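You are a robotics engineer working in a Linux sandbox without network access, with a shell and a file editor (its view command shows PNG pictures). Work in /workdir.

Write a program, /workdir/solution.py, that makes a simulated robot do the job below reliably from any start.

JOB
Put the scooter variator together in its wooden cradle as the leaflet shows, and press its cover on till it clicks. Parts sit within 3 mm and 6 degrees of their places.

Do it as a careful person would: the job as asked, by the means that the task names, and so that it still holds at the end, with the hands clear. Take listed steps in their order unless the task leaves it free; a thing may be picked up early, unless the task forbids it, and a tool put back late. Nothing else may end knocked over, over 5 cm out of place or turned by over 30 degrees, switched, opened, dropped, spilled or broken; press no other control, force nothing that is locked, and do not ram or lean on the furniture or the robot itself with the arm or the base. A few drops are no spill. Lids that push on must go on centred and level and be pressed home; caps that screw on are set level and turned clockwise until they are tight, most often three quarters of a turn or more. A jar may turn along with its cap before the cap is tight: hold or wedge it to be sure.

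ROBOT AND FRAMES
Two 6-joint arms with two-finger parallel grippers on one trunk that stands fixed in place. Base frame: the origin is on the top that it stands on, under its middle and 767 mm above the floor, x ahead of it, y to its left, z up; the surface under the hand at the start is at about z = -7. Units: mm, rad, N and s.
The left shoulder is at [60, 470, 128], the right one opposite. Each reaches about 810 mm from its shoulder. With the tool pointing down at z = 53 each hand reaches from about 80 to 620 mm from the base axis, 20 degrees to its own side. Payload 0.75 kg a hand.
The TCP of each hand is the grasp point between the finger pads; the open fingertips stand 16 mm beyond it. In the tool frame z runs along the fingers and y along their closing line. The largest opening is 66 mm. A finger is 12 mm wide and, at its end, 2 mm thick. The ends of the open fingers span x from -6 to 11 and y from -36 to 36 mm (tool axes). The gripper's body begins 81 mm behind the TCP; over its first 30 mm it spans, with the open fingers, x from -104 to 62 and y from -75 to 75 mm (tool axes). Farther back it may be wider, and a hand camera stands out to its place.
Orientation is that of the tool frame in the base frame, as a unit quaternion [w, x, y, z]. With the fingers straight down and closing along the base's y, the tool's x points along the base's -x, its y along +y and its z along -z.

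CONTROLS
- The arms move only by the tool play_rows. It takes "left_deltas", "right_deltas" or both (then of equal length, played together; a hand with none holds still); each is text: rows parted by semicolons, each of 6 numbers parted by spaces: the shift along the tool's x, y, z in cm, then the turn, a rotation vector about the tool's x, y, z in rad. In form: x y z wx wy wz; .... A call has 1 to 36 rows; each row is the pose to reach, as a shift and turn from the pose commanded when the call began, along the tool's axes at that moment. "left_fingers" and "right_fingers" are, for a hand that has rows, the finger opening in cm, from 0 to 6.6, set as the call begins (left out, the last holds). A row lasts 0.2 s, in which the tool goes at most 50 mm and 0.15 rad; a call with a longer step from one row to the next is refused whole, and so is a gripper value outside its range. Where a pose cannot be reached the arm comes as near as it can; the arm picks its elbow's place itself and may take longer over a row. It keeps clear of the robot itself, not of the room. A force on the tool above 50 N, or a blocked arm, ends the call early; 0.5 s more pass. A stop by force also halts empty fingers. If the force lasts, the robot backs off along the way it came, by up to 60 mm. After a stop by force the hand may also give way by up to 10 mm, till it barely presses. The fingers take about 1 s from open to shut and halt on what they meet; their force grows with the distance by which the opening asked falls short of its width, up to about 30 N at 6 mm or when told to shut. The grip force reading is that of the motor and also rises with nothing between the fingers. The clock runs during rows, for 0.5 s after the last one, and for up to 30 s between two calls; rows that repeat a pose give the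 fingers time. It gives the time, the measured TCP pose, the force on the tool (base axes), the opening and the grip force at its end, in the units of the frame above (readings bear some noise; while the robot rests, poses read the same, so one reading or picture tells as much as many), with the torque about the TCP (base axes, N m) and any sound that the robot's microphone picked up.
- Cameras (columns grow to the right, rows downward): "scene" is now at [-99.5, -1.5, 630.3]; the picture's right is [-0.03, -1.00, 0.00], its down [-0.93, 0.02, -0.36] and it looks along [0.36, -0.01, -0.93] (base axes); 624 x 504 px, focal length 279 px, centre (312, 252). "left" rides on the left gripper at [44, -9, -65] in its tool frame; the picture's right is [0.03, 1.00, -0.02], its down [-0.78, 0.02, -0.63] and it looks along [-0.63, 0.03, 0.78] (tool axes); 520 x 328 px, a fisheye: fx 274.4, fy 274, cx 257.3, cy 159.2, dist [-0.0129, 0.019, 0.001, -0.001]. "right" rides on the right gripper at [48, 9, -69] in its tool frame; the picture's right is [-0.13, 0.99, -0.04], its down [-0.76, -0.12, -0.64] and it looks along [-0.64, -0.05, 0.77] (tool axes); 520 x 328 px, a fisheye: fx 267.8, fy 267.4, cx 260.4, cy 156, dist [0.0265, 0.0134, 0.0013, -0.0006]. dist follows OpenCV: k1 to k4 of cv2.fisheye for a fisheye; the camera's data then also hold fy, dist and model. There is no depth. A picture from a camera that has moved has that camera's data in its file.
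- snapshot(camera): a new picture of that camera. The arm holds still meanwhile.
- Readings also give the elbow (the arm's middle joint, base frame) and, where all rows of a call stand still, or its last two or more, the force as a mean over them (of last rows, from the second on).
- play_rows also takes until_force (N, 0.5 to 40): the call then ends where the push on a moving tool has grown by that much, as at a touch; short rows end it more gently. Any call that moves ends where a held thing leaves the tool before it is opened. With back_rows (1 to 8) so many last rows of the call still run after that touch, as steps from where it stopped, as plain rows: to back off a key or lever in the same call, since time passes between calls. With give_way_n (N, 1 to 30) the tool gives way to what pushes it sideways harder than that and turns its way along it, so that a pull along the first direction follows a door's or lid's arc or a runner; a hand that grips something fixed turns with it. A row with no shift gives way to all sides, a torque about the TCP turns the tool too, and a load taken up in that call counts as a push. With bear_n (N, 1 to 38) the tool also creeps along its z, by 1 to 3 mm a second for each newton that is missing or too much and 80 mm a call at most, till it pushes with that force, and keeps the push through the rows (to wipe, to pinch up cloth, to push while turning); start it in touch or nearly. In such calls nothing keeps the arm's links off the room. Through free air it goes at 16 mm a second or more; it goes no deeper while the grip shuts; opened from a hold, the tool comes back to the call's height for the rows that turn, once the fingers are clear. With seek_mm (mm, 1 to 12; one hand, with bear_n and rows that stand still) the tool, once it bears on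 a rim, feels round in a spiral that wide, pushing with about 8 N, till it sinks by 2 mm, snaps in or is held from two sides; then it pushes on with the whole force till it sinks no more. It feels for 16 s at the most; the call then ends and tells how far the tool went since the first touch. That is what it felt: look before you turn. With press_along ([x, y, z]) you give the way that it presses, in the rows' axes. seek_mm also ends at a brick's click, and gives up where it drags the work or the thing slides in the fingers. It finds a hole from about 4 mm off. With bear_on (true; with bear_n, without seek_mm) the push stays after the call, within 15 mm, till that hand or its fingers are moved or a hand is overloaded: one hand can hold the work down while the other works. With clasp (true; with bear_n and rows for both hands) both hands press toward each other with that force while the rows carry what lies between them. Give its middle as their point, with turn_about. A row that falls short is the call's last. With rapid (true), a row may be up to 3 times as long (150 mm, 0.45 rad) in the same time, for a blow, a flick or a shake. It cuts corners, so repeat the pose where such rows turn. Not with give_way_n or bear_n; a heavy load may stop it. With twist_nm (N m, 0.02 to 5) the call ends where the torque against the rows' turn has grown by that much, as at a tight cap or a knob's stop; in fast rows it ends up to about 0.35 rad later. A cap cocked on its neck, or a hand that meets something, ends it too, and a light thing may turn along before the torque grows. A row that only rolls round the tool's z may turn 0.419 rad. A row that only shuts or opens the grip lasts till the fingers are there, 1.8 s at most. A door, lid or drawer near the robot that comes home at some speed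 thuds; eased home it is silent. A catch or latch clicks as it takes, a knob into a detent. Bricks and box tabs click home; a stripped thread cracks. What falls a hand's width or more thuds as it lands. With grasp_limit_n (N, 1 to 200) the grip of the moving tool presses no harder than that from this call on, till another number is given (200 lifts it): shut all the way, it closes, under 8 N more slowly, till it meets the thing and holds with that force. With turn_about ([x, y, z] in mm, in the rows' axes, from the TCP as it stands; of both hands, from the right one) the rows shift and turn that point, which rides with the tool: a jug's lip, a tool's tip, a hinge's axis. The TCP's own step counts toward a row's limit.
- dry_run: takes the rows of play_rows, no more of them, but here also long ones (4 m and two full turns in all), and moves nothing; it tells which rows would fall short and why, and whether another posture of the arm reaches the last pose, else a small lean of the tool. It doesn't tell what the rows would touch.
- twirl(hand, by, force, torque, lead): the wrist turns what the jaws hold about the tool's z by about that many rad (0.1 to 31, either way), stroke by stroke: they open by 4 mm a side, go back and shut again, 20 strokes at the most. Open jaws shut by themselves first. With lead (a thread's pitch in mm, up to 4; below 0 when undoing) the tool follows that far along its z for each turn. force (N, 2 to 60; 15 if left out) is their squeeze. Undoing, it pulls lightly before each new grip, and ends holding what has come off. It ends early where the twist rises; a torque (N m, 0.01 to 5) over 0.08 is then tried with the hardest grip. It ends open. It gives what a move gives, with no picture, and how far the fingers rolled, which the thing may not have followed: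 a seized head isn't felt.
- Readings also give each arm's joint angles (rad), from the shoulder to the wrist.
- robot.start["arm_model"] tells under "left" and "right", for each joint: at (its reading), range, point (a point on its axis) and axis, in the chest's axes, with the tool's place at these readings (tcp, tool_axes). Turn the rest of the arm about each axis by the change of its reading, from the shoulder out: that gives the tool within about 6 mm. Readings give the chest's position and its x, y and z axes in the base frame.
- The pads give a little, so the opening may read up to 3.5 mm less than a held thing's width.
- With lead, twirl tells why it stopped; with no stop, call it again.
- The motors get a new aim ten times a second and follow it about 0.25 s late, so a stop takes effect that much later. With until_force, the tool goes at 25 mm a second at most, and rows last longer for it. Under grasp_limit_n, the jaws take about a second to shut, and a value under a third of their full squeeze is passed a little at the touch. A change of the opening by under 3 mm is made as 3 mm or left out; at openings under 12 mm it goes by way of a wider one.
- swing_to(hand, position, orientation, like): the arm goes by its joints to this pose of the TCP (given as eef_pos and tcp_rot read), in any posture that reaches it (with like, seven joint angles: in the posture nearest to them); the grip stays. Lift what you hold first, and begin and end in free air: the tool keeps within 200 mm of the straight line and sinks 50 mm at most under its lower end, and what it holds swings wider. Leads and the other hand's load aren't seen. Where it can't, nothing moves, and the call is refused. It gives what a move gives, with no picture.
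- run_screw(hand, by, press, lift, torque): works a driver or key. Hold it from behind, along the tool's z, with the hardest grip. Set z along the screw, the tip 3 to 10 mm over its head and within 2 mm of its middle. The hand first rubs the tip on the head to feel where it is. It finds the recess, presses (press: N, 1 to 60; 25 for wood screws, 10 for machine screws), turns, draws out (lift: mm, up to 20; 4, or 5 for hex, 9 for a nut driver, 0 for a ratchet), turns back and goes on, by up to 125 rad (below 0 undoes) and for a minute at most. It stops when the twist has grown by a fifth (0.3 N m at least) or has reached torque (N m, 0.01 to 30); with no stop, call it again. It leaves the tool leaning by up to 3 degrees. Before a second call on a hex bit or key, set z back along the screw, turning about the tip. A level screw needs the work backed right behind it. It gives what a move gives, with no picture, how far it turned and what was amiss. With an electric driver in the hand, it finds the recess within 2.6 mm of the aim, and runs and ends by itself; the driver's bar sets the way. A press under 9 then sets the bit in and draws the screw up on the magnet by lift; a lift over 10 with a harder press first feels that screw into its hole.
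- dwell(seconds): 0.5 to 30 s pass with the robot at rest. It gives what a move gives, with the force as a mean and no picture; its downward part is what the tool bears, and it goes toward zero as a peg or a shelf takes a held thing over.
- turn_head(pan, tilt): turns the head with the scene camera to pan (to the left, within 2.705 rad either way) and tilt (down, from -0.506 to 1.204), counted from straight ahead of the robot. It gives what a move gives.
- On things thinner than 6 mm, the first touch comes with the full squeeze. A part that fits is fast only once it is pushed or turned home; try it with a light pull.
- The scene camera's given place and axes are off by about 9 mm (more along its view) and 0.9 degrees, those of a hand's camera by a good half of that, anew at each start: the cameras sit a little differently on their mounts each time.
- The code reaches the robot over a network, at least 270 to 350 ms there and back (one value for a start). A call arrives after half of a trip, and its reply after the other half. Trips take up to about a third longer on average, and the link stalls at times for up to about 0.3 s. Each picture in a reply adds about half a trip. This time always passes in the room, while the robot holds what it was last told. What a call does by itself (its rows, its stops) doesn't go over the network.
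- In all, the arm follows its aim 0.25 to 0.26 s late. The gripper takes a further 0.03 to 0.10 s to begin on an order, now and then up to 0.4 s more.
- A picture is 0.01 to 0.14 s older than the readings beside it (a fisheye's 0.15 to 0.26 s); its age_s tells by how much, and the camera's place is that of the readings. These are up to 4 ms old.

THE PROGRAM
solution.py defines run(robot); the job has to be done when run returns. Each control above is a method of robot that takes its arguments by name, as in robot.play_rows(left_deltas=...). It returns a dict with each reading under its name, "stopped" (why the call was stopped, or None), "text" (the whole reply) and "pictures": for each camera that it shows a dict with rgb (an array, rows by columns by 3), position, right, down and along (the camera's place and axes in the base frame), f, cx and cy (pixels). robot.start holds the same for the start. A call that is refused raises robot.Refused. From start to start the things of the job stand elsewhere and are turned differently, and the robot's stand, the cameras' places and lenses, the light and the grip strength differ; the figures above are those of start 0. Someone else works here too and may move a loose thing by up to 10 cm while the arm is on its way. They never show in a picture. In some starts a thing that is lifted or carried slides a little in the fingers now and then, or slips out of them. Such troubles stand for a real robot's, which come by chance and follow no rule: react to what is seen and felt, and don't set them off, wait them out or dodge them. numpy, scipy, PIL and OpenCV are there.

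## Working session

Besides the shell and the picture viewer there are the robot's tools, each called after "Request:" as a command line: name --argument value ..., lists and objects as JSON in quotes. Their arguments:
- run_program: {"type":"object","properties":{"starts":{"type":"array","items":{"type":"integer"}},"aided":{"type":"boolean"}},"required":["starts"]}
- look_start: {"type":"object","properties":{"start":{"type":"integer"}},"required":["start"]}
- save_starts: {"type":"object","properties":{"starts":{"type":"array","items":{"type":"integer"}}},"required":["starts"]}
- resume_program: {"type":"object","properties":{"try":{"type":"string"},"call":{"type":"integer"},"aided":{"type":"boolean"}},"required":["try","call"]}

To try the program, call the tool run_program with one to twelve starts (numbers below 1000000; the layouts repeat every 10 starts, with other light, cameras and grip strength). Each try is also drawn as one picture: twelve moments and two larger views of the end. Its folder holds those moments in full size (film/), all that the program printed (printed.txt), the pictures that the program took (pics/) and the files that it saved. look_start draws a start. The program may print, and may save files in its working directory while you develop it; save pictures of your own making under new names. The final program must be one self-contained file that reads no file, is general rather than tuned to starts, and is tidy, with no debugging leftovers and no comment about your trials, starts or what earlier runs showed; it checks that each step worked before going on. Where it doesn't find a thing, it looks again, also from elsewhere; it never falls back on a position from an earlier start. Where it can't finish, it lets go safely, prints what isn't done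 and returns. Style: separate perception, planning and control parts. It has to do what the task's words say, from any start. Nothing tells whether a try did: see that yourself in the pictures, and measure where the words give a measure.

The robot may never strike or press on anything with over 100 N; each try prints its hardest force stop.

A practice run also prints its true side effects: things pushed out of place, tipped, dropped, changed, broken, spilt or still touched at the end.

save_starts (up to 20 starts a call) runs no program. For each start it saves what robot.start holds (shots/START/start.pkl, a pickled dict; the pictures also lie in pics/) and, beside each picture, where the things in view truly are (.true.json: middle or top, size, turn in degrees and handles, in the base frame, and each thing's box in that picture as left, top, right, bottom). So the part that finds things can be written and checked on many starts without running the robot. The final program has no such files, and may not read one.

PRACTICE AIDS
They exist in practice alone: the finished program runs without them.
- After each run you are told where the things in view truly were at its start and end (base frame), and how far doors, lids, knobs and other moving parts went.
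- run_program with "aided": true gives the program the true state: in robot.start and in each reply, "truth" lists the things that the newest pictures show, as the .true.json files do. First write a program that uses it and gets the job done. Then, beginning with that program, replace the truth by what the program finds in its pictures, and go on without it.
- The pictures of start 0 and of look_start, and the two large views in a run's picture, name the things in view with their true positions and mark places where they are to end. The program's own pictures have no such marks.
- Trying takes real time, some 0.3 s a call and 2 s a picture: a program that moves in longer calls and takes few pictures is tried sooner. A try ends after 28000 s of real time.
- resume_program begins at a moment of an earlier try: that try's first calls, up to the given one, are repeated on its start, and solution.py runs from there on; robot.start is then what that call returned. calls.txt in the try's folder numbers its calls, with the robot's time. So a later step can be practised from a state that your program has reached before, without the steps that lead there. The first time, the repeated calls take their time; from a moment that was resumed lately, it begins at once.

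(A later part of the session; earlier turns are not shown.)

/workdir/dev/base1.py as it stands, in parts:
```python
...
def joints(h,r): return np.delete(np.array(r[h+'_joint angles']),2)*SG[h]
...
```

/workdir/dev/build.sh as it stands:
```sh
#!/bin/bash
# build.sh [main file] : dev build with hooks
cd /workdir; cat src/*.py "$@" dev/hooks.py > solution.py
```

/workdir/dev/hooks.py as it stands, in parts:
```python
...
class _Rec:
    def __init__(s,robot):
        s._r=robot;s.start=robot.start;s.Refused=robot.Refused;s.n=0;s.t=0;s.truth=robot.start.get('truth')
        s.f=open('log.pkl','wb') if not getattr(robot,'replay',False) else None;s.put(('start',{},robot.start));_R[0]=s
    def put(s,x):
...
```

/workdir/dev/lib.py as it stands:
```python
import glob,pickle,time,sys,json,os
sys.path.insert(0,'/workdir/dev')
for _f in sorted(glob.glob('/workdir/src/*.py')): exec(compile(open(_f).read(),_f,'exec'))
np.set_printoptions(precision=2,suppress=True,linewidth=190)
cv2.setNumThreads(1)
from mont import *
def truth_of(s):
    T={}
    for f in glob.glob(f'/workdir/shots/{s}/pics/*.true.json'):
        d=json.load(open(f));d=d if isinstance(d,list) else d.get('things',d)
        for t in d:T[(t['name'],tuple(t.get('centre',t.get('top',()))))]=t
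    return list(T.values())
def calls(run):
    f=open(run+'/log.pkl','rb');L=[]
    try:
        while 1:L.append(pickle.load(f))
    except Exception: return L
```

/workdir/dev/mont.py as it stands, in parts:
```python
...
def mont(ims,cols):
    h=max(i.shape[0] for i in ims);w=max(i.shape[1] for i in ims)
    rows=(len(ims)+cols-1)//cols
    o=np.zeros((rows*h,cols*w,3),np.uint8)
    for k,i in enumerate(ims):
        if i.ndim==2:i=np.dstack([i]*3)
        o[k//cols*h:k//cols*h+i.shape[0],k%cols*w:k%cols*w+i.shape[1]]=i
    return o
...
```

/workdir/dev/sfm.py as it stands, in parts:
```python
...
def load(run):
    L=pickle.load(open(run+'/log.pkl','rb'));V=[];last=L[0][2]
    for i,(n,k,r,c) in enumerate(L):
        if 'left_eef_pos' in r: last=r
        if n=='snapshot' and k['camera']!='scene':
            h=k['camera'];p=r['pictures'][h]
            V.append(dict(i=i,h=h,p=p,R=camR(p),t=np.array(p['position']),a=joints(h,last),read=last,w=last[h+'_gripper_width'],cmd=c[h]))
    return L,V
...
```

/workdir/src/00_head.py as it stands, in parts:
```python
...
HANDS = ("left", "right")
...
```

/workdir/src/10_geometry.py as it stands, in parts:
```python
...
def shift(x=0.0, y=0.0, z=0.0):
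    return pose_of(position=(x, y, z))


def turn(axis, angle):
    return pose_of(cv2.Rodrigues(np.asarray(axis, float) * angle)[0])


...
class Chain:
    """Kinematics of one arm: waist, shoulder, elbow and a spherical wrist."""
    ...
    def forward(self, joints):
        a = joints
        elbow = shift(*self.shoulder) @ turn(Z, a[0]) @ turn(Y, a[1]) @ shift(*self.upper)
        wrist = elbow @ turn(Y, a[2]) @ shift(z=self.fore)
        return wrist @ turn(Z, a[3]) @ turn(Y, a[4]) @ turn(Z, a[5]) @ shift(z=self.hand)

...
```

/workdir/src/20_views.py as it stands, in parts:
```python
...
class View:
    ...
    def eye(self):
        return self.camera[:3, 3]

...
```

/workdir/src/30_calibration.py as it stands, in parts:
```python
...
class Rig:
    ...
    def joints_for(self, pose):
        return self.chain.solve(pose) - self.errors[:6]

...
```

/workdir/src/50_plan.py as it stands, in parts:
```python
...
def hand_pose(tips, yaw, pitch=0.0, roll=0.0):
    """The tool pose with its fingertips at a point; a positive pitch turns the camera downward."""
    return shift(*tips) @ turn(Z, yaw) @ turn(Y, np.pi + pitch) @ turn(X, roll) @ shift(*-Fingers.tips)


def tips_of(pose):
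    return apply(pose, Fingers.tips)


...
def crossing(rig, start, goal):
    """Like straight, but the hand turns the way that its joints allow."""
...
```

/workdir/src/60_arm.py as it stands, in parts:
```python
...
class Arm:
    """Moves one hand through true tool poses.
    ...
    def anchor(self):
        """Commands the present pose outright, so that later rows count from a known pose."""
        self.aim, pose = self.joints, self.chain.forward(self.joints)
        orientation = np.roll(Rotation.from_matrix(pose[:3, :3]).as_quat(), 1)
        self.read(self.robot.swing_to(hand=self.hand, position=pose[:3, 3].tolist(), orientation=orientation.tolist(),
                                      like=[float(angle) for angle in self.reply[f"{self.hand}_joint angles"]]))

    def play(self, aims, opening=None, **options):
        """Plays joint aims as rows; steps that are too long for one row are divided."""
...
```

```bash
cd /workdir; cat runs/007*/log.txt | cut -c1-170
```

```text
[0 0] [303.   9.   5.] 0.0
[1 4] anchor [-0.28 -3.4  -1.83  1.88  0.21 -0.74]
[2 7] left 9 err [-3.18 -0.86 -2.56] [-5.49  0.07  8.75  0.01  3.61 -1.87] lead [  8.49 -15.07   1.25   2.99  -8.61   6.87]
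[3 8] anchor [ 0.2  -7.11 -4.63  0.06 -1.51  0.07]
[4 12] right 17 err [-2.58 -1.7  -2.17] [-4.65 -1.89  8.93 -1.27  1.79 -7.37] lead [  1.65 -13.11   1.07  -1.34  -6.79   2.37]
[5 18] right 23 err [-1.57  0.1  -9.46] [ 1.51 20.07  5.6   3.71 -5.28 -1.02] lead [  1.49  -5.07 -15.6   -5.55  -0.97  -1.18]
[7 21] right 9 err [-1.4  -0.87 -2.52] [ 2.58  4.37  2.86 -4.95  2.8   4.56] lead [ -2.78 -18.05   4.34   7.95  -6.26  -6.05]
[9 25] right 8 err [-1.97 -0.23 -5.41] [ 5.64 14.43  3.18  0.29 -1.8   8.5 ] lead [ -3.7   -2.23 -15.98  -4.73   6.8   -3.5 ]
[11 28] right 8 err [-0.06 -1.14 -4.5 ] [-2.01  8.59  4.85  2.22 -3.87 -3.42] lead [  0.01 -25.07   0.35  -6.87  -1.54   5.62]
[13 32] right 12 err [-0.72 -0.72 -5.99] [ 0.3  10.92  6.04 -1.68 -3.66 -3.86] lead [ -0.9   -1.52 -21.07   7.48   9.93  -0.43]
[15 35] right 8 err [-0.06 -0.39 -4.95] [-0.58  6.59  6.01  0.78 -6.05  1.16] lead [ -0.28   0.01 -23.83  -6.98   3.34   3.44]
[17 38] right 10 err [-1.67  0.9  -2.6 ] [  3.21  15.19 -14.85   4.32  12.71   4.08] lead [ -4.02 -11.39  -5.77   2.66  -3.88  -0.29]
[19 42] right 9 err [ 1.98 -1.08 -2.85] [-4.56  8.83 -0.51 -2.91  2.93 -3.17] lead [  4.11 -28.11   2.91  -3.84  -2.83   4.15]
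[21 45] right 7 err [ 1.76  0.5  -3.27] [-3.57 10.3  -5.    0.93  1.1  -1.56] lead [  0.51  -9.3  -12.83   3.25   4.93   4.76]
[23 48] right 8 err [-0.15 -0.64 -1.63] [ 0.5  -0.98  7.74 -2.25 -4.82  0.76] lead [ -1.06  -0.82 -22.77  -2.46  10.08   3.53]
[25 51] right 9 err [-0.01 -1.2  -0.65] [-2.93 -0.91  2.41  3.3   2.65 -0.12] lead [  5.28 -21.17   0.35  -6.43  -4.6    3.89]
[27 55] right 10 err [ 0.73 -0.88 -0.73] [-3.11  3.44 -1.6   0.41  3.24 -3.08] lead [  2.2   -4.56 -16.22   3.12   4.82   6.93]
[29 58] right 8 err [-1.22  1.14  1.14] [ 7.71 -5.75  1.41  0.87 -5.    2.35] lead [ -3.32 -15.7   -0.34   2.37   1.19   3.66]
[31 62] right 10 err [-0.01 -0.93 -1.41] [ 0.8  -3.12  9.28 -5.18 -7.59 -0.96] lead [  0.8   -0.4  -25.98  -0.26  13.38   5.32]
[33 65] right 12 err [-2.02  0.9  -0.69] [ 6.66 -5.63  6.76 -1.89 -0.41  7.76] lead [ -5.4  -13.01  -6.68  -0.75   9.    -9.35]
[34 71] left 23 err [-1.7   1.09 -0.7 ] [-2.77 -5.82  7.    5.9   1.2  -6.42] lead [-0.23 -9.23  0.2  -2.91 -8.73 12.73]
[36 74] left 8 err [-1.62  2.33 -5.91] [ 2.7  16.15  6.14  0.97  0.6   7.11] lead [  3.1   -1.15 -16.14  -3.97   4.4    2.  ]
[38 78] left 8 err [-0.67 -0.54 -1.31] [-1.79  3.63  1.31 -1.56 -3.64 -5.69] lead [  0.72 -15.88   3.09   1.75  -4.73   0.69]
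[40 81] left 8 err [-0.87  0.44 -6.99] [ 0.28 17.91  2.13 -3.04 -0.3  -3.26] lead [  3.63  -5.71 -14.93  -0.64   4.87   1.06]
[42 85] left 9 err [-0.84  1.57 -1.38] [ 4.01  2.4   0.52 -6.04  5.55 10.17] lead [ -0.3  -17.19   2.96   7.32 -11.37 -10.09]
[44 88] left 9 err [ 0.66  0.68 -8.03] [-0.28 11.77  8.27  6.04 -7.29  4.59] lead [  1.19  -2.37 -22.56  -7.59  12.07  -7.31]
[46 91] left 8 err [-1.98 -0.33 -7.15] [-2.64 10.82  7.4  -5.11 -7.17 -6.42] lead [ 2.83 -4.22 -4.28  9.19 -1.45  0.91]
[48 95] left 8 err [ 1.63 -0.92 -1.36] [ 0.28  7.8  -4.52  4.3  -1.9   5.27] lead [  0.83 -24.27   4.84  -8.65  -3.92   1.03]
[50 98] left 8 err [ 1.9   0.36 -4.11] [ 2.06 12.64 -6.14  4.54  5.79  0.32] lead [ -0.02  -8.84 -10.95   2.34   1.8   -3.03]
[52 101] left 9 err [-0.88  0.16 -2.9 ] [-1.33  4.34  5.2  -0.32 -4.63 -0.16] lead [  2.24 -23.61  -2.08  -6.83   0.14   3.67]
[54 104] left 9 err [-0.25  1.19 -0.9 ] [-0.59 -2.52  6.33 -0.23 -3.78 -5.32] lead [  1.18 -19.56  -6.01   4.31   2.08   2.38]
[56 109] left 13 err [-0.6   0.09  3.01] [  1.32 -10.72  -0.2   -2.51   4.41   3.22] lead [ 0.52 -9.59 -2.28 -4.42 -3.46 -3.36]
[58 112] left 7 err [-0.03  0.24  0.01] [ 2.5   3.42 -1.53 -2.06  4.47  1.09] lead [ -1.49  -2.42 -12.76  -3.11   0.31  -3.49]
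[60 116] left 13 err [-0.17 -0.64  0.56] [ 0.05  1.71 -4.95 -4.72  5.68  0.41] lead [  0.87 -19.22   2.61   8.96  -7.53  -3.56]
[62 123] left 27 err [ 0.7   1.69 -1.82] [ 4.41  0.53  5.78  0.19 -4.67  3.28] lead [ -5.15  -1.92 -19.    -3.93   6.65   0.34]
[63 124]   down [ 0.16  0.05 -0.87] [ 2.37  3.59 -1.52 -3.5   1.47  4.01] lead [-5.91 -5.36  1.98 -0.23 -6.12 -6.36]
[64 126]   fix  [ 0.27  1.46 -1.56] [ 0.8   1.65  3.56  4.34 -1.36 -1.78] lead [ -5.99 -20.36  -2.04   2.7   -4.31  -3.7 ]
[65 127]   fix  [-0.62  0.63 -0.2 ] [-1.57 -0.94  1.97  2.43  1.27  1.56] lead [ -4.19 -18.93 -17.99  -6.3    3.51  -0.24]
[66 128]   fix  [ 0.2  -1.31  1.22] [ 0.08 -0.64 -3.59 -3.62  0.31 -0.36] lead [  0.8   -3.64 -13.81  -1.95  -5.03  -3.88]
[67 130]   down [ 0.81 -0.7  -0.01] [ 0.74 -0.65  0.84 -0.49 -6.1  -1.19] lead [ 0.15 -3.19 -1.81  4.73  1.16 -3.05]
[68 133] left 9 err [-1.    0.13 -2.06] [-3.62  4.96 -1.14  4.75  4.07 -1.43] lead [ -1.04  -8.34 -13.74  -0.51  -0.18  -2.56]
[69 135]   down [-1.12 -0.61 -3.37] [-2.78  5.62  2.16  0.48 -2.96 -5.11] lead [  3.61 -11.8   -3.71  -3.52   0.82   1.13]
[70 136]   fix  [-0.76 -0.16 -2.71] [-0.71  5.51  0.13 -1.73  0.4  -0.75] lead [  3.48 -24.72 -14.21  -1.3    0.69   0.98]
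[71 137]   fix  [ 0.4   0.89 -2.59] [ 0.79  5.54 -0.34  2.14  1.85  0.84] lead [  2.49 -27.55 -13.75   2.44  -0.76  -0.61]
[72 139]   fix  [-0.44 -0.69 -1.34] [-0.72  5.73 -4.91 -1.91  3.79 -0.74] lead [ -1.41 -30.54  -9.18  -1.46  -3.86   0.97]
[73 141]   down [ 1.32 -1.39  1.99] [  1.22   4.06 -13.56  -1.51   7.81   1.88] lead [  1.36 -13.04  10.5    4.2  -10.53  -1.65]
[74 143] left 5 err [ 0.33 -0.36 -2.27] [-0.85  7.52 -4.16  2.18  2.35 -1.2 ] lead [  2.62 -35.13   3.89   1.18  -1.53  -1.79]
[75 144]   down [-0.51 -0.22  0.66] [-0.14 -2.93  2.39 -2.25 -2.17 -1.31] lead [ 2.51 -8.84  0.14  0.22 -3.35 -1.68]
[76 146]   fix  [ 0.8  -0.16  1.29] [ 0.17 -0.15 -4.21  2.31  2.82 -1.55] lead [ 2.2  -9.58 -9.97 -0.33 -3.65 -1.43]
[77 147]   fix  [ 0.46 -0.11 -0.06] [-0.29 -0.38  0.77  2.12 -2.61 -1.7 ] lead [ 2.65 -9.34  0.09 -2.58 -1.39  2.45]
[78 148]   fix  [-0.08 -0.52 -0.05] [ 0.39 -0.35  0.71 -2.6  -2.65  2.21] lead [  2.08  -9.28 -12.09   0.65  -0.16  -0.27]
[79 150]   down [-0.57  0.26  1.2 ] [ 0.46 -6.41  6.14 -2.57 -4.59  2.26] lead [-1.93 -2.97 -5.82  2.42  2.42 -3.96]
[80 153] left 6 err [0.52 0.12 2.99] [ 2.46 -6.64 -2.05 -1.91  2.73  1.84] lead [ -4.3  -23.77  -0.43   3.71  -2.1   -5.25]
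[81 154]   down [-0.89 -0.    1.8 ] [-3.18 -6.52  1.99  2.02  0.09 -7.15] lead [-0.38 -0.06 -3.04  1.12 -1.38  2.45]
[82 156]   fix  [-0.46  0.33 -0.04] [-1.75 -1.35  1.9   2.08 -0.24 -5.35] lead [  3.94  -2.43 -13.78  -2.21  -1.04   5.74]
[83 157]   fix  [-0.12  0.59 -0.19] [ 0.6  -1.11  2.12 -0.09 -0.41 -0.31] lead [  2.82  -1.73 -15.33  -1.5   -0.87   3.5 ]
[84 158]   fix  [-0.25  0.61 -0.3 ] [ 0.59 -0.86  2.2  -0.55 -0.16 -0.26] lead [ -1.92  -1.2  -16.89  -1.04  -1.12   3.45]
[85 160]   down [-0.25 -0.51 -0.71] [ 0.3   4.91 -3.86 -3.    3.59  3.42] lead [-1.93 -6.37  1.42  1.41 -4.94 -0.23]
[86 163] left 8 err [0.98 0.03 0.58] [ 1.13 -0.89 -0.89  1.88 -1.14  4.32] lead [  1.87  -3.37 -15.34  -0.15   0.2   -0.91]
[87 165]   down [ 0.63 -0.5  -0.01] [-0.63  3.47 -4.59  2.26  2.79  1.67] lead [-1.24 -7.1   4.84 -3.78 -6.66 -3.57]
[88 166]   fix  [-0.99  0.32 -0.8 ] [-0.4  -1.99  5.51 -2.27 -4.13 -4.38] lead [  2.61 -25.62  -2.45  -0.84  -1.69   1.31]
[89 167]   fix  [1.37 0.48 0.29] [ 2.85 -1.24  0.59  1.69 -2.57 -0.85] lead [ -0.36  -4.83 -16.2   -1.28   2.42   1.46]
[90 168]   fix  [ 0.03 -0.54  0.44] [ 0.49 -1.46  0.35 -2.41 -2.39  4.6 ] lead [ -1.92  -3.74 -16.37   0.9    4.04  -3.99]
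[91 171]   down [ 0.04 -0.59 -0.11] [ 0.29  1.96 -2.24 -2.18  0.75  4.53] lead [-2.07 -6.13  2.5   1.42 -3.77 -4.79]
[91 171] end; cpu 4
```

```bash
cd /workdir && cat > dev/x2.py <<'E'
def run(robot):
    arms={h:Arm(robot,h) for h in HANDS};rec=[]
    a=arms['right'];a.play([a.rig.joints_for(p) for p in crossing(a.rig,a.pose,hand_pose((290,-440,170),0))])
    a=arms['left'];p=hand_pose((280,30,90),-1.1)
    a.play([a.rig.joints_for(p) for p in crossing(a.rig,a.pose,p)]);q0=a.aim.copy()
    def st(tag,q,n=2): a.play([q]*n);rec.append((tag,a.aim.copy(),a.joints.copy()))
    tri=lambda k,n:2/np.pi*np.arcsin(np.sin(2*np.pi*k/n))
    for k in range(1,61): st('A',q0+np.array([.012,0,0,.015,0,.02])*tri(k,48)+np.array([0,.036,0,0,0,0])*tri(k,48))
    for k in range(1,61): st('B',q0+np.array([0,0,.03,0,.018,0])*tri(k,48))
    for k in range(1,61): st('C',a.rig.joints_for(shift(z=-24*tri(k,48))@p))
    a.anchor();rec.append(('D',a.aim.copy(),a.joints.copy()))
    for k in range(0,16): st('D',q0+np.array([.012,.036,-.03,.015,.018,.02])*tri(k,12))
    _pk.dump((q0,rec),open('rec.pkl','wb'))
E
dev/build.sh dev/x2.py
cat > dev/plot.py <<'E'
import cv2,numpy as np
def plot(curves,w=320,h=300,title=''):
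    im=np.full((h,w,3),255,np.uint8);A=np.vstack(curves);lo=A.min(0);hi=A.max(0)+1e-9;pad=(hi-lo)*.06;lo=lo-pad;hi=hi+pad
    f=lambda P:np.round(((np.asarray(P,float)-lo)/(hi-lo)*[w,-h]+[0,h])).astype(int)
    for ax in (0,1):
        st=10**np.floor(np.log10((hi-lo)[ax]/2));st*=(1 if (hi-lo)[ax]/st<7 else 2 if (hi-lo)[ax]/st<14 else 5)
        for v in np.arange(np.ceil(lo[ax]/st),hi[ax]/st)*st:
            a=lo.copy();b=hi.copy();a[ax]=b[ax]=v;cv2.line(im,f(a),f(b),(220,220,220));cv2.putText(im,'%g'%round(v,6),f(a)+[2,-2],0,.35,(0,0,0))
    for c,col in zip(curves,[(200,0,0),(0,0,220),(0,150,0),(0,150,200),(150,0,150),(100,100,0)]*9):
        P=f(c);cv2.polylines(im,[P],False,col,1,cv2.LINE_AA)
        for p in P:cv2.circle(im,p,2,col,-1)
    cv2.putText(im,title,(40,14),0,.5,(0,0,0));cv2.rectangle(im,(0,0),(w-1,h-1),(0,0,0));return im
E
cat > dev/t.py <<'E'
from lib import *
from plot import plot
q0,rec=pickle.load(open(sys.argv[1]+'/rec.pkl','rb'));ims=[]
for tag in 'ABCD':
    A=np.array([r[1]-q0 for r in rec if r[0]==tag])*1e3;Q=np.array([r[2]-q0 for r in rec if r[0]==tag])*1e3;k=np.arange(len(A))
    ims+=[plot([np.c_[k,A[:,j]],np.c_[k,Q[:,j]],np.c_[k,A[:,j]-Q[:,j]]],title=f'{tag} j{j}') for j in range(6)]
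cv2.imwrite('view/m0.png',mont(ims,6))
E
```

```text
(no output)
```

Request:
run_program --starts '[20]' --aided true

```text
start 20: the program ran to its end; ended at 253 s after 199 calls; force stops 0; side effects: none; picture: runs/008_start20/film.png
truly, at the start (base frame, mm): yellow roller middle [248.0, 234.0, 13.0], turned 179.0 degrees; yellow roller middle [248.0, 169.0, 13.0], turned 179.0 degrees; yellow roller middle [247.0, 139.0, 13.0], turned 179.0 degrees; yellow roller middle [288.0, 228.0, 13.0], turned 176.0 degrees; yellow roller middle [377.0, 274.0, 13.0], turned 153.0 degrees; yellow roller middle [304.0, 138.0, 13.0], turned -1.0 degrees; ramp plate middle [251.0, -104.0, 20.0], turned 58.0 degrees; slide piece middle [168.0, 73.0, -1.0], turned -55.0 degrees; slide piece middle [329.0, 175.0, 11.0], turned -12.0 degrees; slide piece middle [157.0, 97.0, 0.0], turned -15.0 degrees; variator cover middle [334.0, -180.0, 19.0], turned -83.0 degrees; variator pulley middle [302.0, 24.0, 25.0], turned -91.0 degrees; blue parts board middle [302.0, 24.0, 5.0], turned -91.0 degrees; variator leaflet middle [523.0, 10.0, 131.0], turned -91.0 degrees; cylinder head middle [745.0, 147.0, 47.0], turned -90.0 degrees
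truly, at the end (base frame, mm): yellow roller middle [248.0, 234.0, 13.0], turned 179.0 degrees; yellow roller middle [248.0, 169.0, 13.0], turned 179.0 degrees; yellow roller middle [247.0, 139.0, 13.0], turned 179.0 degrees; yellow roller middle [288.0, 228.0, 13.0], turned 176.0 degrees; yellow roller middle [377.0, 274.0, 13.0], turned 153.0 degrees; yellow roller middle [304.0, 138.0, 13.0], turned -1.0 degrees; ramp plate middle [251.0, -104.0, 20.0], turned 58.0 degrees; slide piece middle [168.0, 73.0, -1.0], turned -55.0 degrees; slide piece middle [329.0, 175.0, 11.0], turned -12.0 degrees; variator cover middle [334.0, -180.0, 19.0], turned -83.0 degrees; variator pulley middle [302.0, 24.0, 25.0], turned -91.0 degrees; blue parts board middle [302.0, 24.0, 5.0], turned -91.0 degrees; rag middle [268.0, -411.0, 11.0], its own corners [[264.0, -400.0, 3.0], [294.0, -427.0, -7.0], [428.0, -399.0, -6.0], [206.0, -329.0, -1.0]], 45% lying open; variator leaflet middle [523.0, 10.0, 131.0], turned -91.0 degrees
```

```bash
cd /workdir && python3 dev/t.py runs/008_start20
```

```text
(no output)
```

View /workdir/view/m0.png

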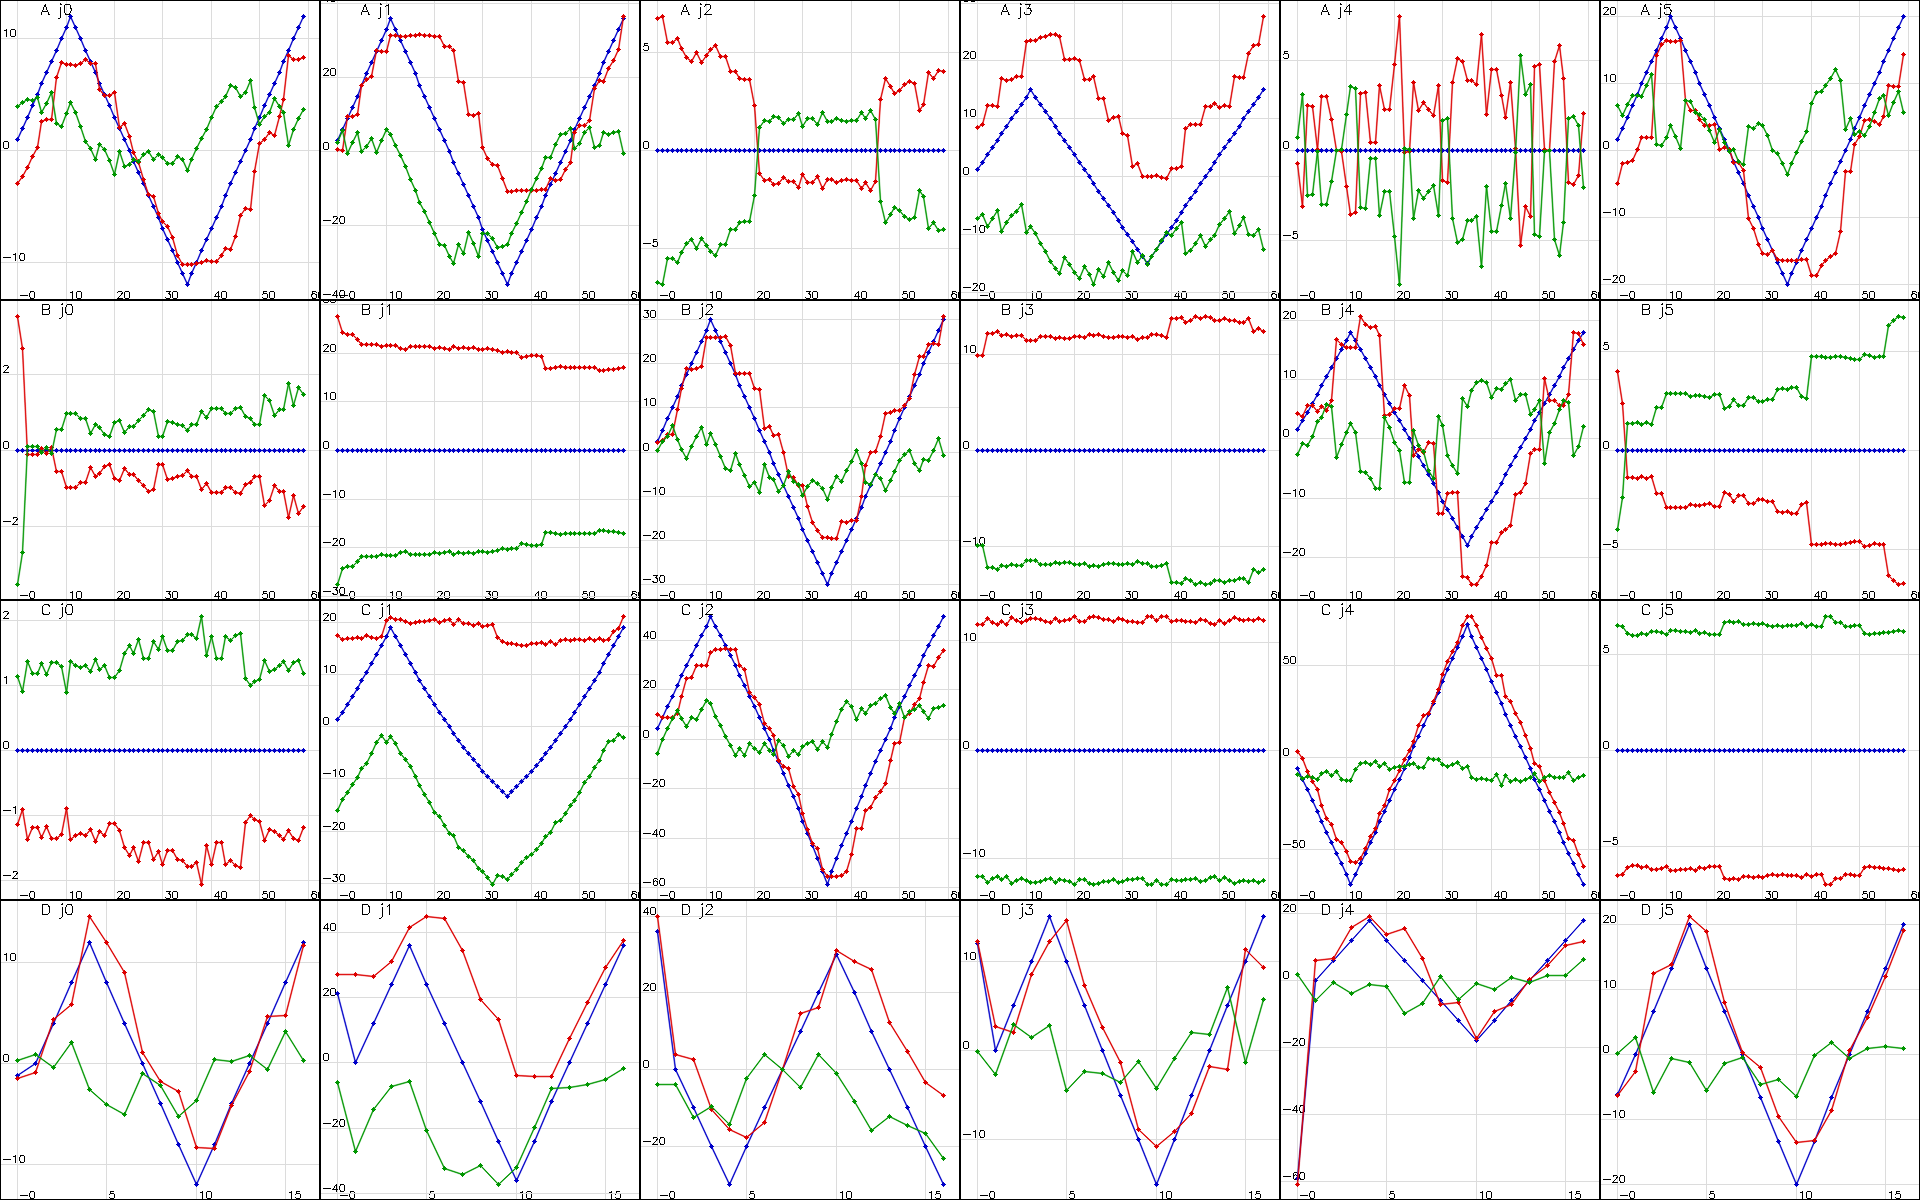

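```bash
cd /workdir && cat > dev/t.py <<'E'
from lib import *
q0,rec=pickle.load(open(sys.argv[1]+'/rec.pkl','rb'));L=calls(sys.argv[1]);ch=Chain(L[0][2],'left');print(q0)
np.set_printoptions(formatter={'float':lambda x:'%5.1f'%x})
for i in [*range(1,34),*range(62,92),*range(122,146)]:
    t,a,q=rec[i];print(t,(a-rec[i-1][1])*1e3,(q-rec[i-1][2])*1e3,tips_of(ch.forward(q))-tips_of(ch.forward(rec[i-1][2])),round(L[i+3][2]['time_s']-L[i+2][2]['time_s'],1))
E
python3 dev/t.py runs/008_start20; sed -n 10,13p runs/008_start20/calls.txt
```

```text
10 16.7 s play_rows
11 17.9 s play_rows
12 19.2 s play_rows
13 20.4 s play_rowsTraceback (most recent call last):
  File "/workdir/dev/t.py", line 2, in <module>
    q0,rec=pickle.load(open(sys.argv[1]+'/rec.pkl','rb'));L=calls(sys.argv[1]);ch=Chain(L[0][2],'left');print(q0)
                                                            ~~~~~^^^^^^^^^^^^^
  File "/workdir/dev/lib.py", line 14, in calls
    f=open(run+'/log.pkl','rb');L=[]
FileNotFoundError: [Errno 2] No such file or directory: 'runs/008_start20/log.pkl'
```

```bash
cd /workdir && ls -la runs/008_start20 runs/007_start20; tail -5 runs/008_start20/log.txt
```

```text
runs/007_start20:
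total 17504
drwxr-xr-x  4 agent agent     4096 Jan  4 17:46 .
drwxr-xr-x 11 agent agent     4096 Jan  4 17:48 ..
-rw-r--r--  1 agent agent     1818 Jan  1  1970 calls.txt
drwxr-xr-x  2 agent agent     4096 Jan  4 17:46 film
-rw-r--r--  1 agent agent  1517246 Jan  1  1970 film.png
-rw-r--r--  1 agent agent     7722 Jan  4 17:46 log.txt
drwxr-xr-x  2 agent agent     4096 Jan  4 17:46 pics
-rw-r--r--  1 agent agent        0 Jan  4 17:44 printed.txt
-rw-r--r--  1 agent agent    54381 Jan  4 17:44 solution.py
-rw-r--r--  1 agent agent 16316615 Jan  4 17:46 survey.pkl

runs/008_start20:
total 1448
drwxr-xr-x  4 agent agent    4096 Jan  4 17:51 .
drwxr-xr-x 11 agent agent    4096 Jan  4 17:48 ..
-rw-r--r--  1 agent agent    4189 Jan  1  1970 calls.txt
drwxr-xr-x  2 agent agent    4096 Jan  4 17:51 film
-rw-r--r--  1 agent agent 1361836 Jan  1  1970 film.png
-rw-r--r--  1 agent agent      21 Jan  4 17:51 log.txt
drwxr-xr-x  2 agent agent    4096 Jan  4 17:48 pics
-rw-r--r--  1 agent agent       0 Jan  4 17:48 printed.txt
-rw-r--r--  1 agent agent   32132 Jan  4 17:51 rec.pkl
-rw-r--r--  1 agent agent   53672 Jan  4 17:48 solution.py
[199 253] end; cpu 1
```

```bash
cd /workdir && sed -i "s/if not getattr(robot,'replay',False) else None/if type(robot).__name__!='Replay' else None/" dev/hooks.py && sed -i "s/L=calls(sys.argv\[1\]);ch=Chain(L\[0\]\[2\],'left')/ch=Chain(pickle.load(open('shots\/0\/start.pkl','rb')),'left')/; s/,round(L\[i+3\].*$/)/" dev/t.py && python3 dev/t.py runs/008_start20
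```

```text
[-1.11  0.52  1.23 -0.    1.39 -0.01]
A [  1.0   3.0   0.0   1.2   0.0   1.7] [  0.6  -0.3   0.1   0.5  -2.4   3.1] [  0.6  -0.3   0.1]
A [  1.0   3.0   0.0   1.3   0.0   1.7] [  0.8   9.1  -1.3   3.3   5.6   0.1] [  0.4   1.6  -4.1]
A [  1.0   3.0   0.0   1.2   0.0   1.7] [  1.0   0.0  -0.0  -0.1  -0.0   0.4] [  0.4   0.2  -0.0]
A [  1.0   3.0   0.0   1.3   0.0   1.7] [  0.7   0.5   0.2  -0.2  -2.4   1.6] [  0.5  -0.3  -0.3]
A [  1.0   3.0   0.0   1.2   0.0   1.7] [  2.4   8.1  -0.5   4.9   3.0   1.8] [  1.6   1.8  -3.8]
A [  1.0   3.0   0.0   1.3   0.0   1.7] [  0.2   1.6  -0.5  -0.3  -0.0   0.1] [  0.0  -0.0  -0.6]
A [  1.0   3.0   0.0   1.2   0.0   1.7] [  0.0   0.8  -0.2   0.0  -1.3  -0.0] [  0.1  -0.3  -0.3]
A [  1.0   3.0   0.0   1.3   0.0   1.7] [  3.8   7.0   0.5   0.5  -1.7  12.2] [  1.7   1.0  -3.6]
A [  1.0   3.0   0.0   1.3   0.0   1.7] [  1.3  -0.2  -0.5   0.0  -0.0   1.8] [  0.7   0.2   0.3]
A [  1.0   3.0   0.0   1.2   0.0   1.7] [ -0.2  -0.0   0.3   6.1  -2.0   0.5] [  1.2   0.2  -0.1]
A [  1.0   3.0   0.0   1.3   0.0   1.7] [  0.0   4.4   0.3   0.2  -1.6  -0.0] [  0.1   0.0  -2.3]
A [ -1.0  -3.0   0.0  -1.3   0.0  -1.7] [ -0.1  -0.1   0.2  -0.0   0.1  -0.0] [ -0.1   0.1  -0.0]
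A [ -1.0  -3.0   0.0  -1.2   0.0  -1.7] [  0.2  -0.4  -0.6   0.5   6.6   0.1] [ -0.4   1.2   0.4]
A [ -1.0  -3.0   0.0  -1.2   0.0  -1.7] [  0.3   0.0  -0.0   0.1   0.0  -8.9] [  0.1   0.1  -0.0]
A [ -1.0  -3.0   0.0  -1.3   0.0  -1.7] [ -0.4   0.5  -0.8   0.4  -2.7  -1.5] [  0.3  -0.7  -0.0]
A [ -1.0  -3.0   0.0  -1.2   0.0  -1.7] [  0.0   0.0   0.0   0.0   0.0   0.0] [  0.0   0.0   0.0]
A [ -1.0  -3.0   0.0  -1.2   0.0  -1.7] [ -2.3   0.3  -0.3  -0.4   3.1  -1.4] [ -1.4  -0.0  -0.0]
A [ -1.0  -3.0   0.0  -1.2   0.0  -1.7] [ -0.5  -0.4  -0.0  -4.0  -1.3  -0.8] [ -0.9  -0.8   0.2]
A [ -1.0  -3.0   0.0  -1.3   0.0  -1.7] [  0.0   0.0   0.0   0.0   0.0   0.0] [  0.0   0.0   0.0]
A [ -1.0  -3.0   0.0  -1.2   0.0  -1.7] [  0.3  -0.2  -1.4   0.1   2.5   0.1] [  0.1   0.2   0.5]
A [ -1.0  -3.0   0.0  -1.2   0.0  -1.7] [ -3.1   0.1  -3.4  -0.2   2.7  -3.7] [ -1.2  -1.0   1.0]
A [ -1.0  -3.0   0.0  -1.2   0.0  -1.7] [  0.3  -2.6  -0.4  -3.3  -7.6   0.3] [  0.3  -1.9   1.3]
A [ -1.0  -3.0   0.0  -1.3   0.0  -1.7] [ -1.2  -0.0   0.1   0.1   0.1  -0.4] [ -0.5  -0.2  -0.0]
A [ -1.0  -3.0   0.0  -1.3   0.0  -1.7] [ -1.4  -1.1  -0.3   0.5   3.9  -1.8] [ -0.8   0.3   0.7]
A [ -1.0  -3.0   0.0  -1.2   0.0  -1.7] [ -0.9  -8.3   0.0  -3.8  -1.6  -0.0] [ -0.8  -1.2   4.0]
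A [ -1.0  -3.0   0.0  -1.2   0.0  -1.7] [ -1.6  -0.5   0.3   0.0   0.4  -1.2] [ -0.8  -0.2   0.2]
A [ -1.0  -3.0   0.0  -1.2   0.0  -1.7] [ -1.3  -8.6  -0.2  -3.8  -0.4  -7.2] [ -1.1  -1.1   4.3]
A [ -1.0  -3.0   0.0  -1.3   0.0  -1.7] [ -0.3  -0.1   0.0   0.5  -0.3  -1.4] [  0.0  -0.1   0.0]
A [ -1.0  -3.0   0.0  -1.2   0.0  -1.7] [ -1.5   0.6  -0.3   0.2   1.7  -2.4] [ -0.8  -0.0  -0.2]
A [ -1.0  -3.0   0.0  -1.3   0.0  -1.7] [ -0.7  -9.2   0.7  -3.0  -5.3  -1.4] [ -0.3  -1.6   4.3]
A [ -1.0  -3.0   0.0  -1.2   0.0  -1.7] [ -0.5  -3.0  -0.4  -0.4  -0.1  -0.1] [ -0.2  -0.3   1.6]
A [ -1.0  -3.0   0.0  -1.3   0.0  -1.7] [ -1.0  -1.7  -0.0  -5.3   5.5   0.6] [ -1.9   0.3   0.9]
A [ -1.0  -3.0   0.0  -1.2   0.0  -1.7] [ -1.6  -0.3   0.3   0.6   1.4  -1.2] [ -0.8   0.0   0.1]
B [  0.0   0.0   2.5   0.0   1.5   0.0] [ -2.8  -0.5   1.2   2.3   1.8  -3.7] [ -1.1   0.2  -0.1]
B [  0.0   0.0   2.5   0.0   1.5   0.0] [  0.0   0.0   0.0   0.0   0.0   0.0] [  0.0   0.0   0.0]
B [  0.0   0.0   2.5   0.0   1.5   0.0] [  0.0  -1.2   5.8   0.2  -0.9  -0.0] [ -0.6   1.2  -1.1]
B [  0.0   0.0   2.5   0.0   1.5   0.0] [  0.1  -0.8   4.7  -0.4   0.7   0.1] [ -0.7   1.3  -0.9]
B [  0.0   0.0   2.5   0.0   1.5   0.0] [ -0.1  -0.1   4.5   0.2  -0.7  -0.1] [ -0.5   1.0  -1.2]
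B [  0.0   0.0   2.5   0.0   1.5   0.0] [  0.2   0.1  -0.1  -0.3   1.8   0.1] [ -0.1   0.3   0.0]
B [  0.0   0.0   2.5   0.0   1.5   0.0] [ -0.6  -0.2   0.1   0.2  10.1  -0.9] [ -1.2   1.8   0.2]
B [  0.0   0.0   2.5   0.0   1.5   0.0] [  0.0  -0.4   0.5  -0.0  -0.7  -0.0] [  0.0  -0.0   0.0]
B [  0.0   0.0   2.5   0.0   1.5   0.0] [ -0.4   0.2   6.5  -0.5  -0.6  -0.7] [ -1.0   1.4  -1.9]
B [  0.0   0.0   2.5   0.0   1.5   0.0] [  0.0   0.0   0.0   0.0   0.0   0.0] [  0.0   0.0   0.0]
B [  0.0   0.0  -2.5   0.0  -1.5   0.0] [  0.0   0.0   0.0   0.0   0.0   0.0] [  0.0   0.0   0.0]
B [  0.0   0.0  -2.5   0.0  -1.5   0.0] [  0.1  -0.6   0.2   0.5   5.2   0.0] [ -0.4   1.1   0.3]
B [  0.0   0.0  -2.5   0.0  -1.5   0.0] [  0.0  -0.0   0.2   0.0  -1.4   0.0] [  0.1  -0.2  -0.1]
B [  0.0   0.0  -2.5   0.0  -1.5   0.0] [  0.4   0.4  -2.1  -0.0  -0.5   0.1] [  0.5  -0.5   0.4]
B [  0.0   0.0  -2.5   0.0  -1.5   0.0] [ -0.2   0.0  -6.3  -0.2   0.2  -0.1] [  0.6  -1.6   1.7]
B [  0.0   0.0  -2.5   0.0  -1.5   0.0] [  0.1   0.1   0.0   0.0  -1.5   0.0] [  0.2  -0.3  -0.1]
B [  0.0   0.0  -2.5   0.0  -1.5   0.0] [  0.2  -0.0  -0.2  -0.1 -13.4   0.0] [  1.4  -2.6  -0.1]
B [  0.0   0.0  -2.5   0.0  -1.5   0.0] [  0.1  -0.1   0.1   0.0   0.1   0.0] [  0.0   0.1  -0.0]
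B [  0.0   0.0  -2.5   0.0  -1.5   0.0] [ -0.4  -0.3  -3.5   0.2   1.1  -0.1] [  0.2  -0.7   1.1]
B [  0.0   0.0  -2.5   0.0  -1.5   0.0] [ -0.1   0.1  -0.1  -0.0  -0.1  -0.0] [ -0.0  -0.1   0.0]
B [  0.0   0.0  -2.5   0.0  -1.5   0.0] [  0.3  -0.0  -9.0  -0.1   3.9   0.7] [  0.9  -1.4   2.6]
B [  0.0   0.0  -2.5   0.0  -1.5   0.0] [ -0.2  -0.3   0.5   0.3  -1.6  -0.1] [  0.1  -0.2  -0.0]
B [  0.0   0.0  -2.5   0.0  -1.5   0.0] [  0.0   0.5  -1.9  -0.1 -10.2  -0.4] [  1.2  -2.4   0.2]
B [  0.0   0.0  -2.5   0.0  -1.5   0.0] [ -0.1  -0.3   0.2   0.1   1.0   0.3] [ -0.2   0.2   0.1]
B [  0.0   0.0  -2.5   0.0  -1.5   0.0] [ -0.1   0.2  -4.1  -0.3  -0.5  -0.0] [  0.4  -1.1   1.1]
B [  0.0   0.0  -2.5   0.0  -1.5   0.0] [ -0.2  -0.2  -5.5  -0.1   1.6  -0.4] [  0.4  -1.1   1.7]
B [  0.0   0.0  -2.5   0.0  -1.5   0.0] [  0.1   0.1  -0.2   0.0  -0.1   0.0] [  0.1  -0.1   0.0]
B [  0.0   0.0  -2.5   0.0  -1.5   0.0] [  0.6  -0.3  -1.8   0.1 -11.8   0.2] [  1.7  -2.6   0.6]
B [  0.0   0.0  -2.5   0.0  -1.5   0.0] [  0.0   0.0   0.0   0.0   0.0   0.0] [  0.0   0.0   0.0]
B [  0.0   0.0  -2.5   0.0  -1.5   0.0] [ -0.4   0.2  -4.7  -0.2   3.5  -0.1] [  0.0  -0.6   1.3]
C [  0.0   1.5   4.3   0.0  -5.8  -0.0] [ -0.5   0.1   0.0   0.5  -6.9   0.4] [  0.6  -1.4  -0.1]
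C [  0.0   1.5   4.3   0.0  -5.8   0.0] [  0.2  -0.0  -0.0  -0.3  -5.1   0.1] [  0.5  -1.0  -0.0]
C [  0.0   1.5   4.2   0.0  -5.8  -0.0] [ -0.0   0.2   1.4  -0.2  -4.7   0.0] [  0.2  -0.6  -0.5]
C [  0.0   1.6   4.2   0.0  -5.7   0.0] [ -0.2  -0.1   7.1   0.3  -8.8  -0.1] [ -0.1   0.1  -2.0]
C [  0.0   1.6   4.1   0.0  -5.7  -0.0] [  0.2   0.5   7.2  -0.3  -6.8   0.1] [ -0.2   0.5  -2.4]
C [  0.0   1.6   4.0   0.0  -5.7   0.0] [ -0.2  -0.3   0.5   0.6  -3.5  -0.1] [  0.3  -0.5  -0.0]
C [  0.0   1.7   4.0   0.0  -5.7  -0.0] [ -0.0  -0.3   4.7  -0.2  -7.8  -0.0] [  0.1  -0.4  -1.2]
C [  0.0   1.7   3.9   0.0  -5.7   0.0] [  0.1   0.3   0.1  -0.2  -1.6   0.0] [  0.1  -0.3  -0.2]
C [  0.0   1.8   3.9   0.0  -5.6  -0.0] [  0.4   3.1   0.1   0.2  -4.9   0.1] [  0.6  -0.7  -1.6]
C [  0.0   1.8   3.8   0.0  -5.6   0.0] [ -0.5   0.7   5.3   0.1  -5.7  -0.2] [ -0.3   0.2  -1.9]
C [  0.0  -1.8  -3.8  -0.0   5.6  -0.0] [  0.1  -0.4   1.1   0.0  -0.5   0.0] [ -0.0   0.2  -0.1]
C [  0.0  -1.8  -3.9  -0.0   5.6   0.0] [  0.0   0.1   0.0  -0.1   2.6   0.0] [ -0.3   0.5  -0.0]
C [  0.0  -1.7  -3.9  -0.0   5.7  -0.0] [ -0.0  -0.5   0.3  -0.2   5.3   0.0] [ -0.6   1.1   0.2]
C [  0.0  -1.7  -4.0  -0.0   5.7   0.0] [  0.1  -0.4  -0.4  -0.1   6.5   0.1] [ -0.5   1.2   0.3]
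C [  0.0  -1.6  -4.0  -0.0   5.7  -0.0] [ -0.2   0.3   0.0   0.3   4.2  -0.1] [ -0.4   0.8  -0.1]
C [  0.0  -1.6  -4.1  -0.0   5.7   0.0] [  0.2   0.1  -6.7  -0.3   8.2   0.1] [  0.1  -0.1   1.9]
C [  0.0  -1.6  -4.2  -0.0   5.7  -0.0] [ -0.1   0.2  -1.6   0.2   4.2  -0.0] [ -0.2   0.4   0.4]
C [  0.0  -1.5  -4.2  -0.0   5.8   0.0] [  0.2   0.1  -9.0   0.1   8.9   0.1] [  0.4  -0.5   2.6]
C [  0.0  -1.5  -4.3  -0.0   5.8  -0.0] [  0.0   0.3  -2.2   0.2   4.7  -0.0] [ -0.1   0.4   0.5]
C [  0.0  -1.5  -4.3  -0.0   5.8   0.0] [ -0.1  -0.6  -2.8  -0.4   5.4   0.0] [ -0.3   0.2   1.2]
C [  0.0  -1.4  -4.4  -0.0   5.8   0.0] [ -0.3   0.4  -7.8  -0.0   5.8  -0.6] [  0.3  -0.9   2.1]
C [  0.0  -1.4  -4.5  -0.0   5.8  -0.0] [ -0.1   0.2  -1.8   0.4   4.8  -0.1] [ -0.2   0.5   0.4]
C [  0.0  -1.3  -4.5  -0.0   5.9   0.0] [  0.1  -1.0  -2.9   0.1   5.2   0.1] [ -0.1   0.3   1.4]
C [  0.0  -1.3  -4.6  -0.0   5.9  -0.0] [ -0.2   1.0 -10.3  -0.1   8.4  -0.0] [  0.3  -0.9   2.5]
```

```bash
cd /workdir && cat > dev/x2.py <<'E'
def run(robot):
    arms={h:Arm(robot,h) for h in HANDS};rec=[];s=int(_os.getcwd().split('start')[-1])
    a=arms['right'];a.play([a.rig.joints_for(p) for p in crossing(a.rig,a.pose,hand_pose((290,-440,170),0))])
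    a=arms['left'];p=hand_pose((280,30,90),-1.1);a.anchor()
    a.play([a.rig.joints_for(p) for p in crossing(a.rig,a.pose,p)]);q0=a.aim.copy();I=np.eye(6);rad=turn(Z,q0[0])[:3,0];tan=np.cross(Z,rad)
    def st(tag,q,n=1): a.play([q]*n);rec.append((tag,a.aim.copy(),a.joints.copy()))
    J=lambda d:a.rig.joints_for(shift(*d)@p)
    if s==20:
        for k in range(15): st('zero',q0)
        for k in range(45): st('j4',q0+I[4]*k*.001)
        for k in range(45): st('j5',q0+I[5]*k*.001)
        for k in range(45): st('j0',q0+I[0]*k*.0005)
    if s==30:
        for k in range(50): st('tan',J(tan*k*.25))
        for k in range(50): st('rad',J(rad*k*.25))
        for k in range(50): st('z',J(-Z*k*.4))
    if s==40:
        for k in range(10):
            a.play([J(Z*z) for z in (20,40,40,30,20,12,6,3)]+[q0]*2);rec.append(('rep',a.aim.copy(),a.joints.copy()))
        for k in range(16):
            a.play([J(Z*z+(rad+tan)*k*.25) for z in (20,40,40,30,20,12,6,3,0,0)]);rec.append(('rep2',a.aim.copy(),a.joints.copy()))
        for k in range(24):
            q=J((rad+tan)*k*.25);d=np.array([.008,.026,.018,.008,.01,.012])
            a.play([q+d*f for f in (1,1,-.85,-.85,.7,.7,-.6,-.6,.5,.5,-.4,-.4,.3,-.2,.1,0)]);rec.append(('dither',a.aim.copy(),a.joints.copy()))
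    _pk.dump((q0,rec),open('rec.pkl','wb'))
E
dev/build.sh dev/x2.py
cat > dev/t.py <<'E'
from lib import *
from plot import plot
ims=[]
for run in sys.argv[1:]:
  q0,rec=pickle.load(open(run+'/rec.pkl','rb'))
  for tag in dict.fromkeys(r[0] for r in rec):
    A=np.array([r[1]-q0 for r in rec if r[0]==tag])*1e3;Q=np.array([r[2]-q0 for r in rec if r[0]==tag])*1e3;k=np.arange(len(A))
    ims+=[plot([np.c_[k,A[:,j]],np.c_[k,Q[:,j]]],w=300,h=190,title=f'{tag} j{j}') for j in range(6)]
cv2.imwrite('view/m0.png',mont(ims,6))
E
```

```text
(no output)
```

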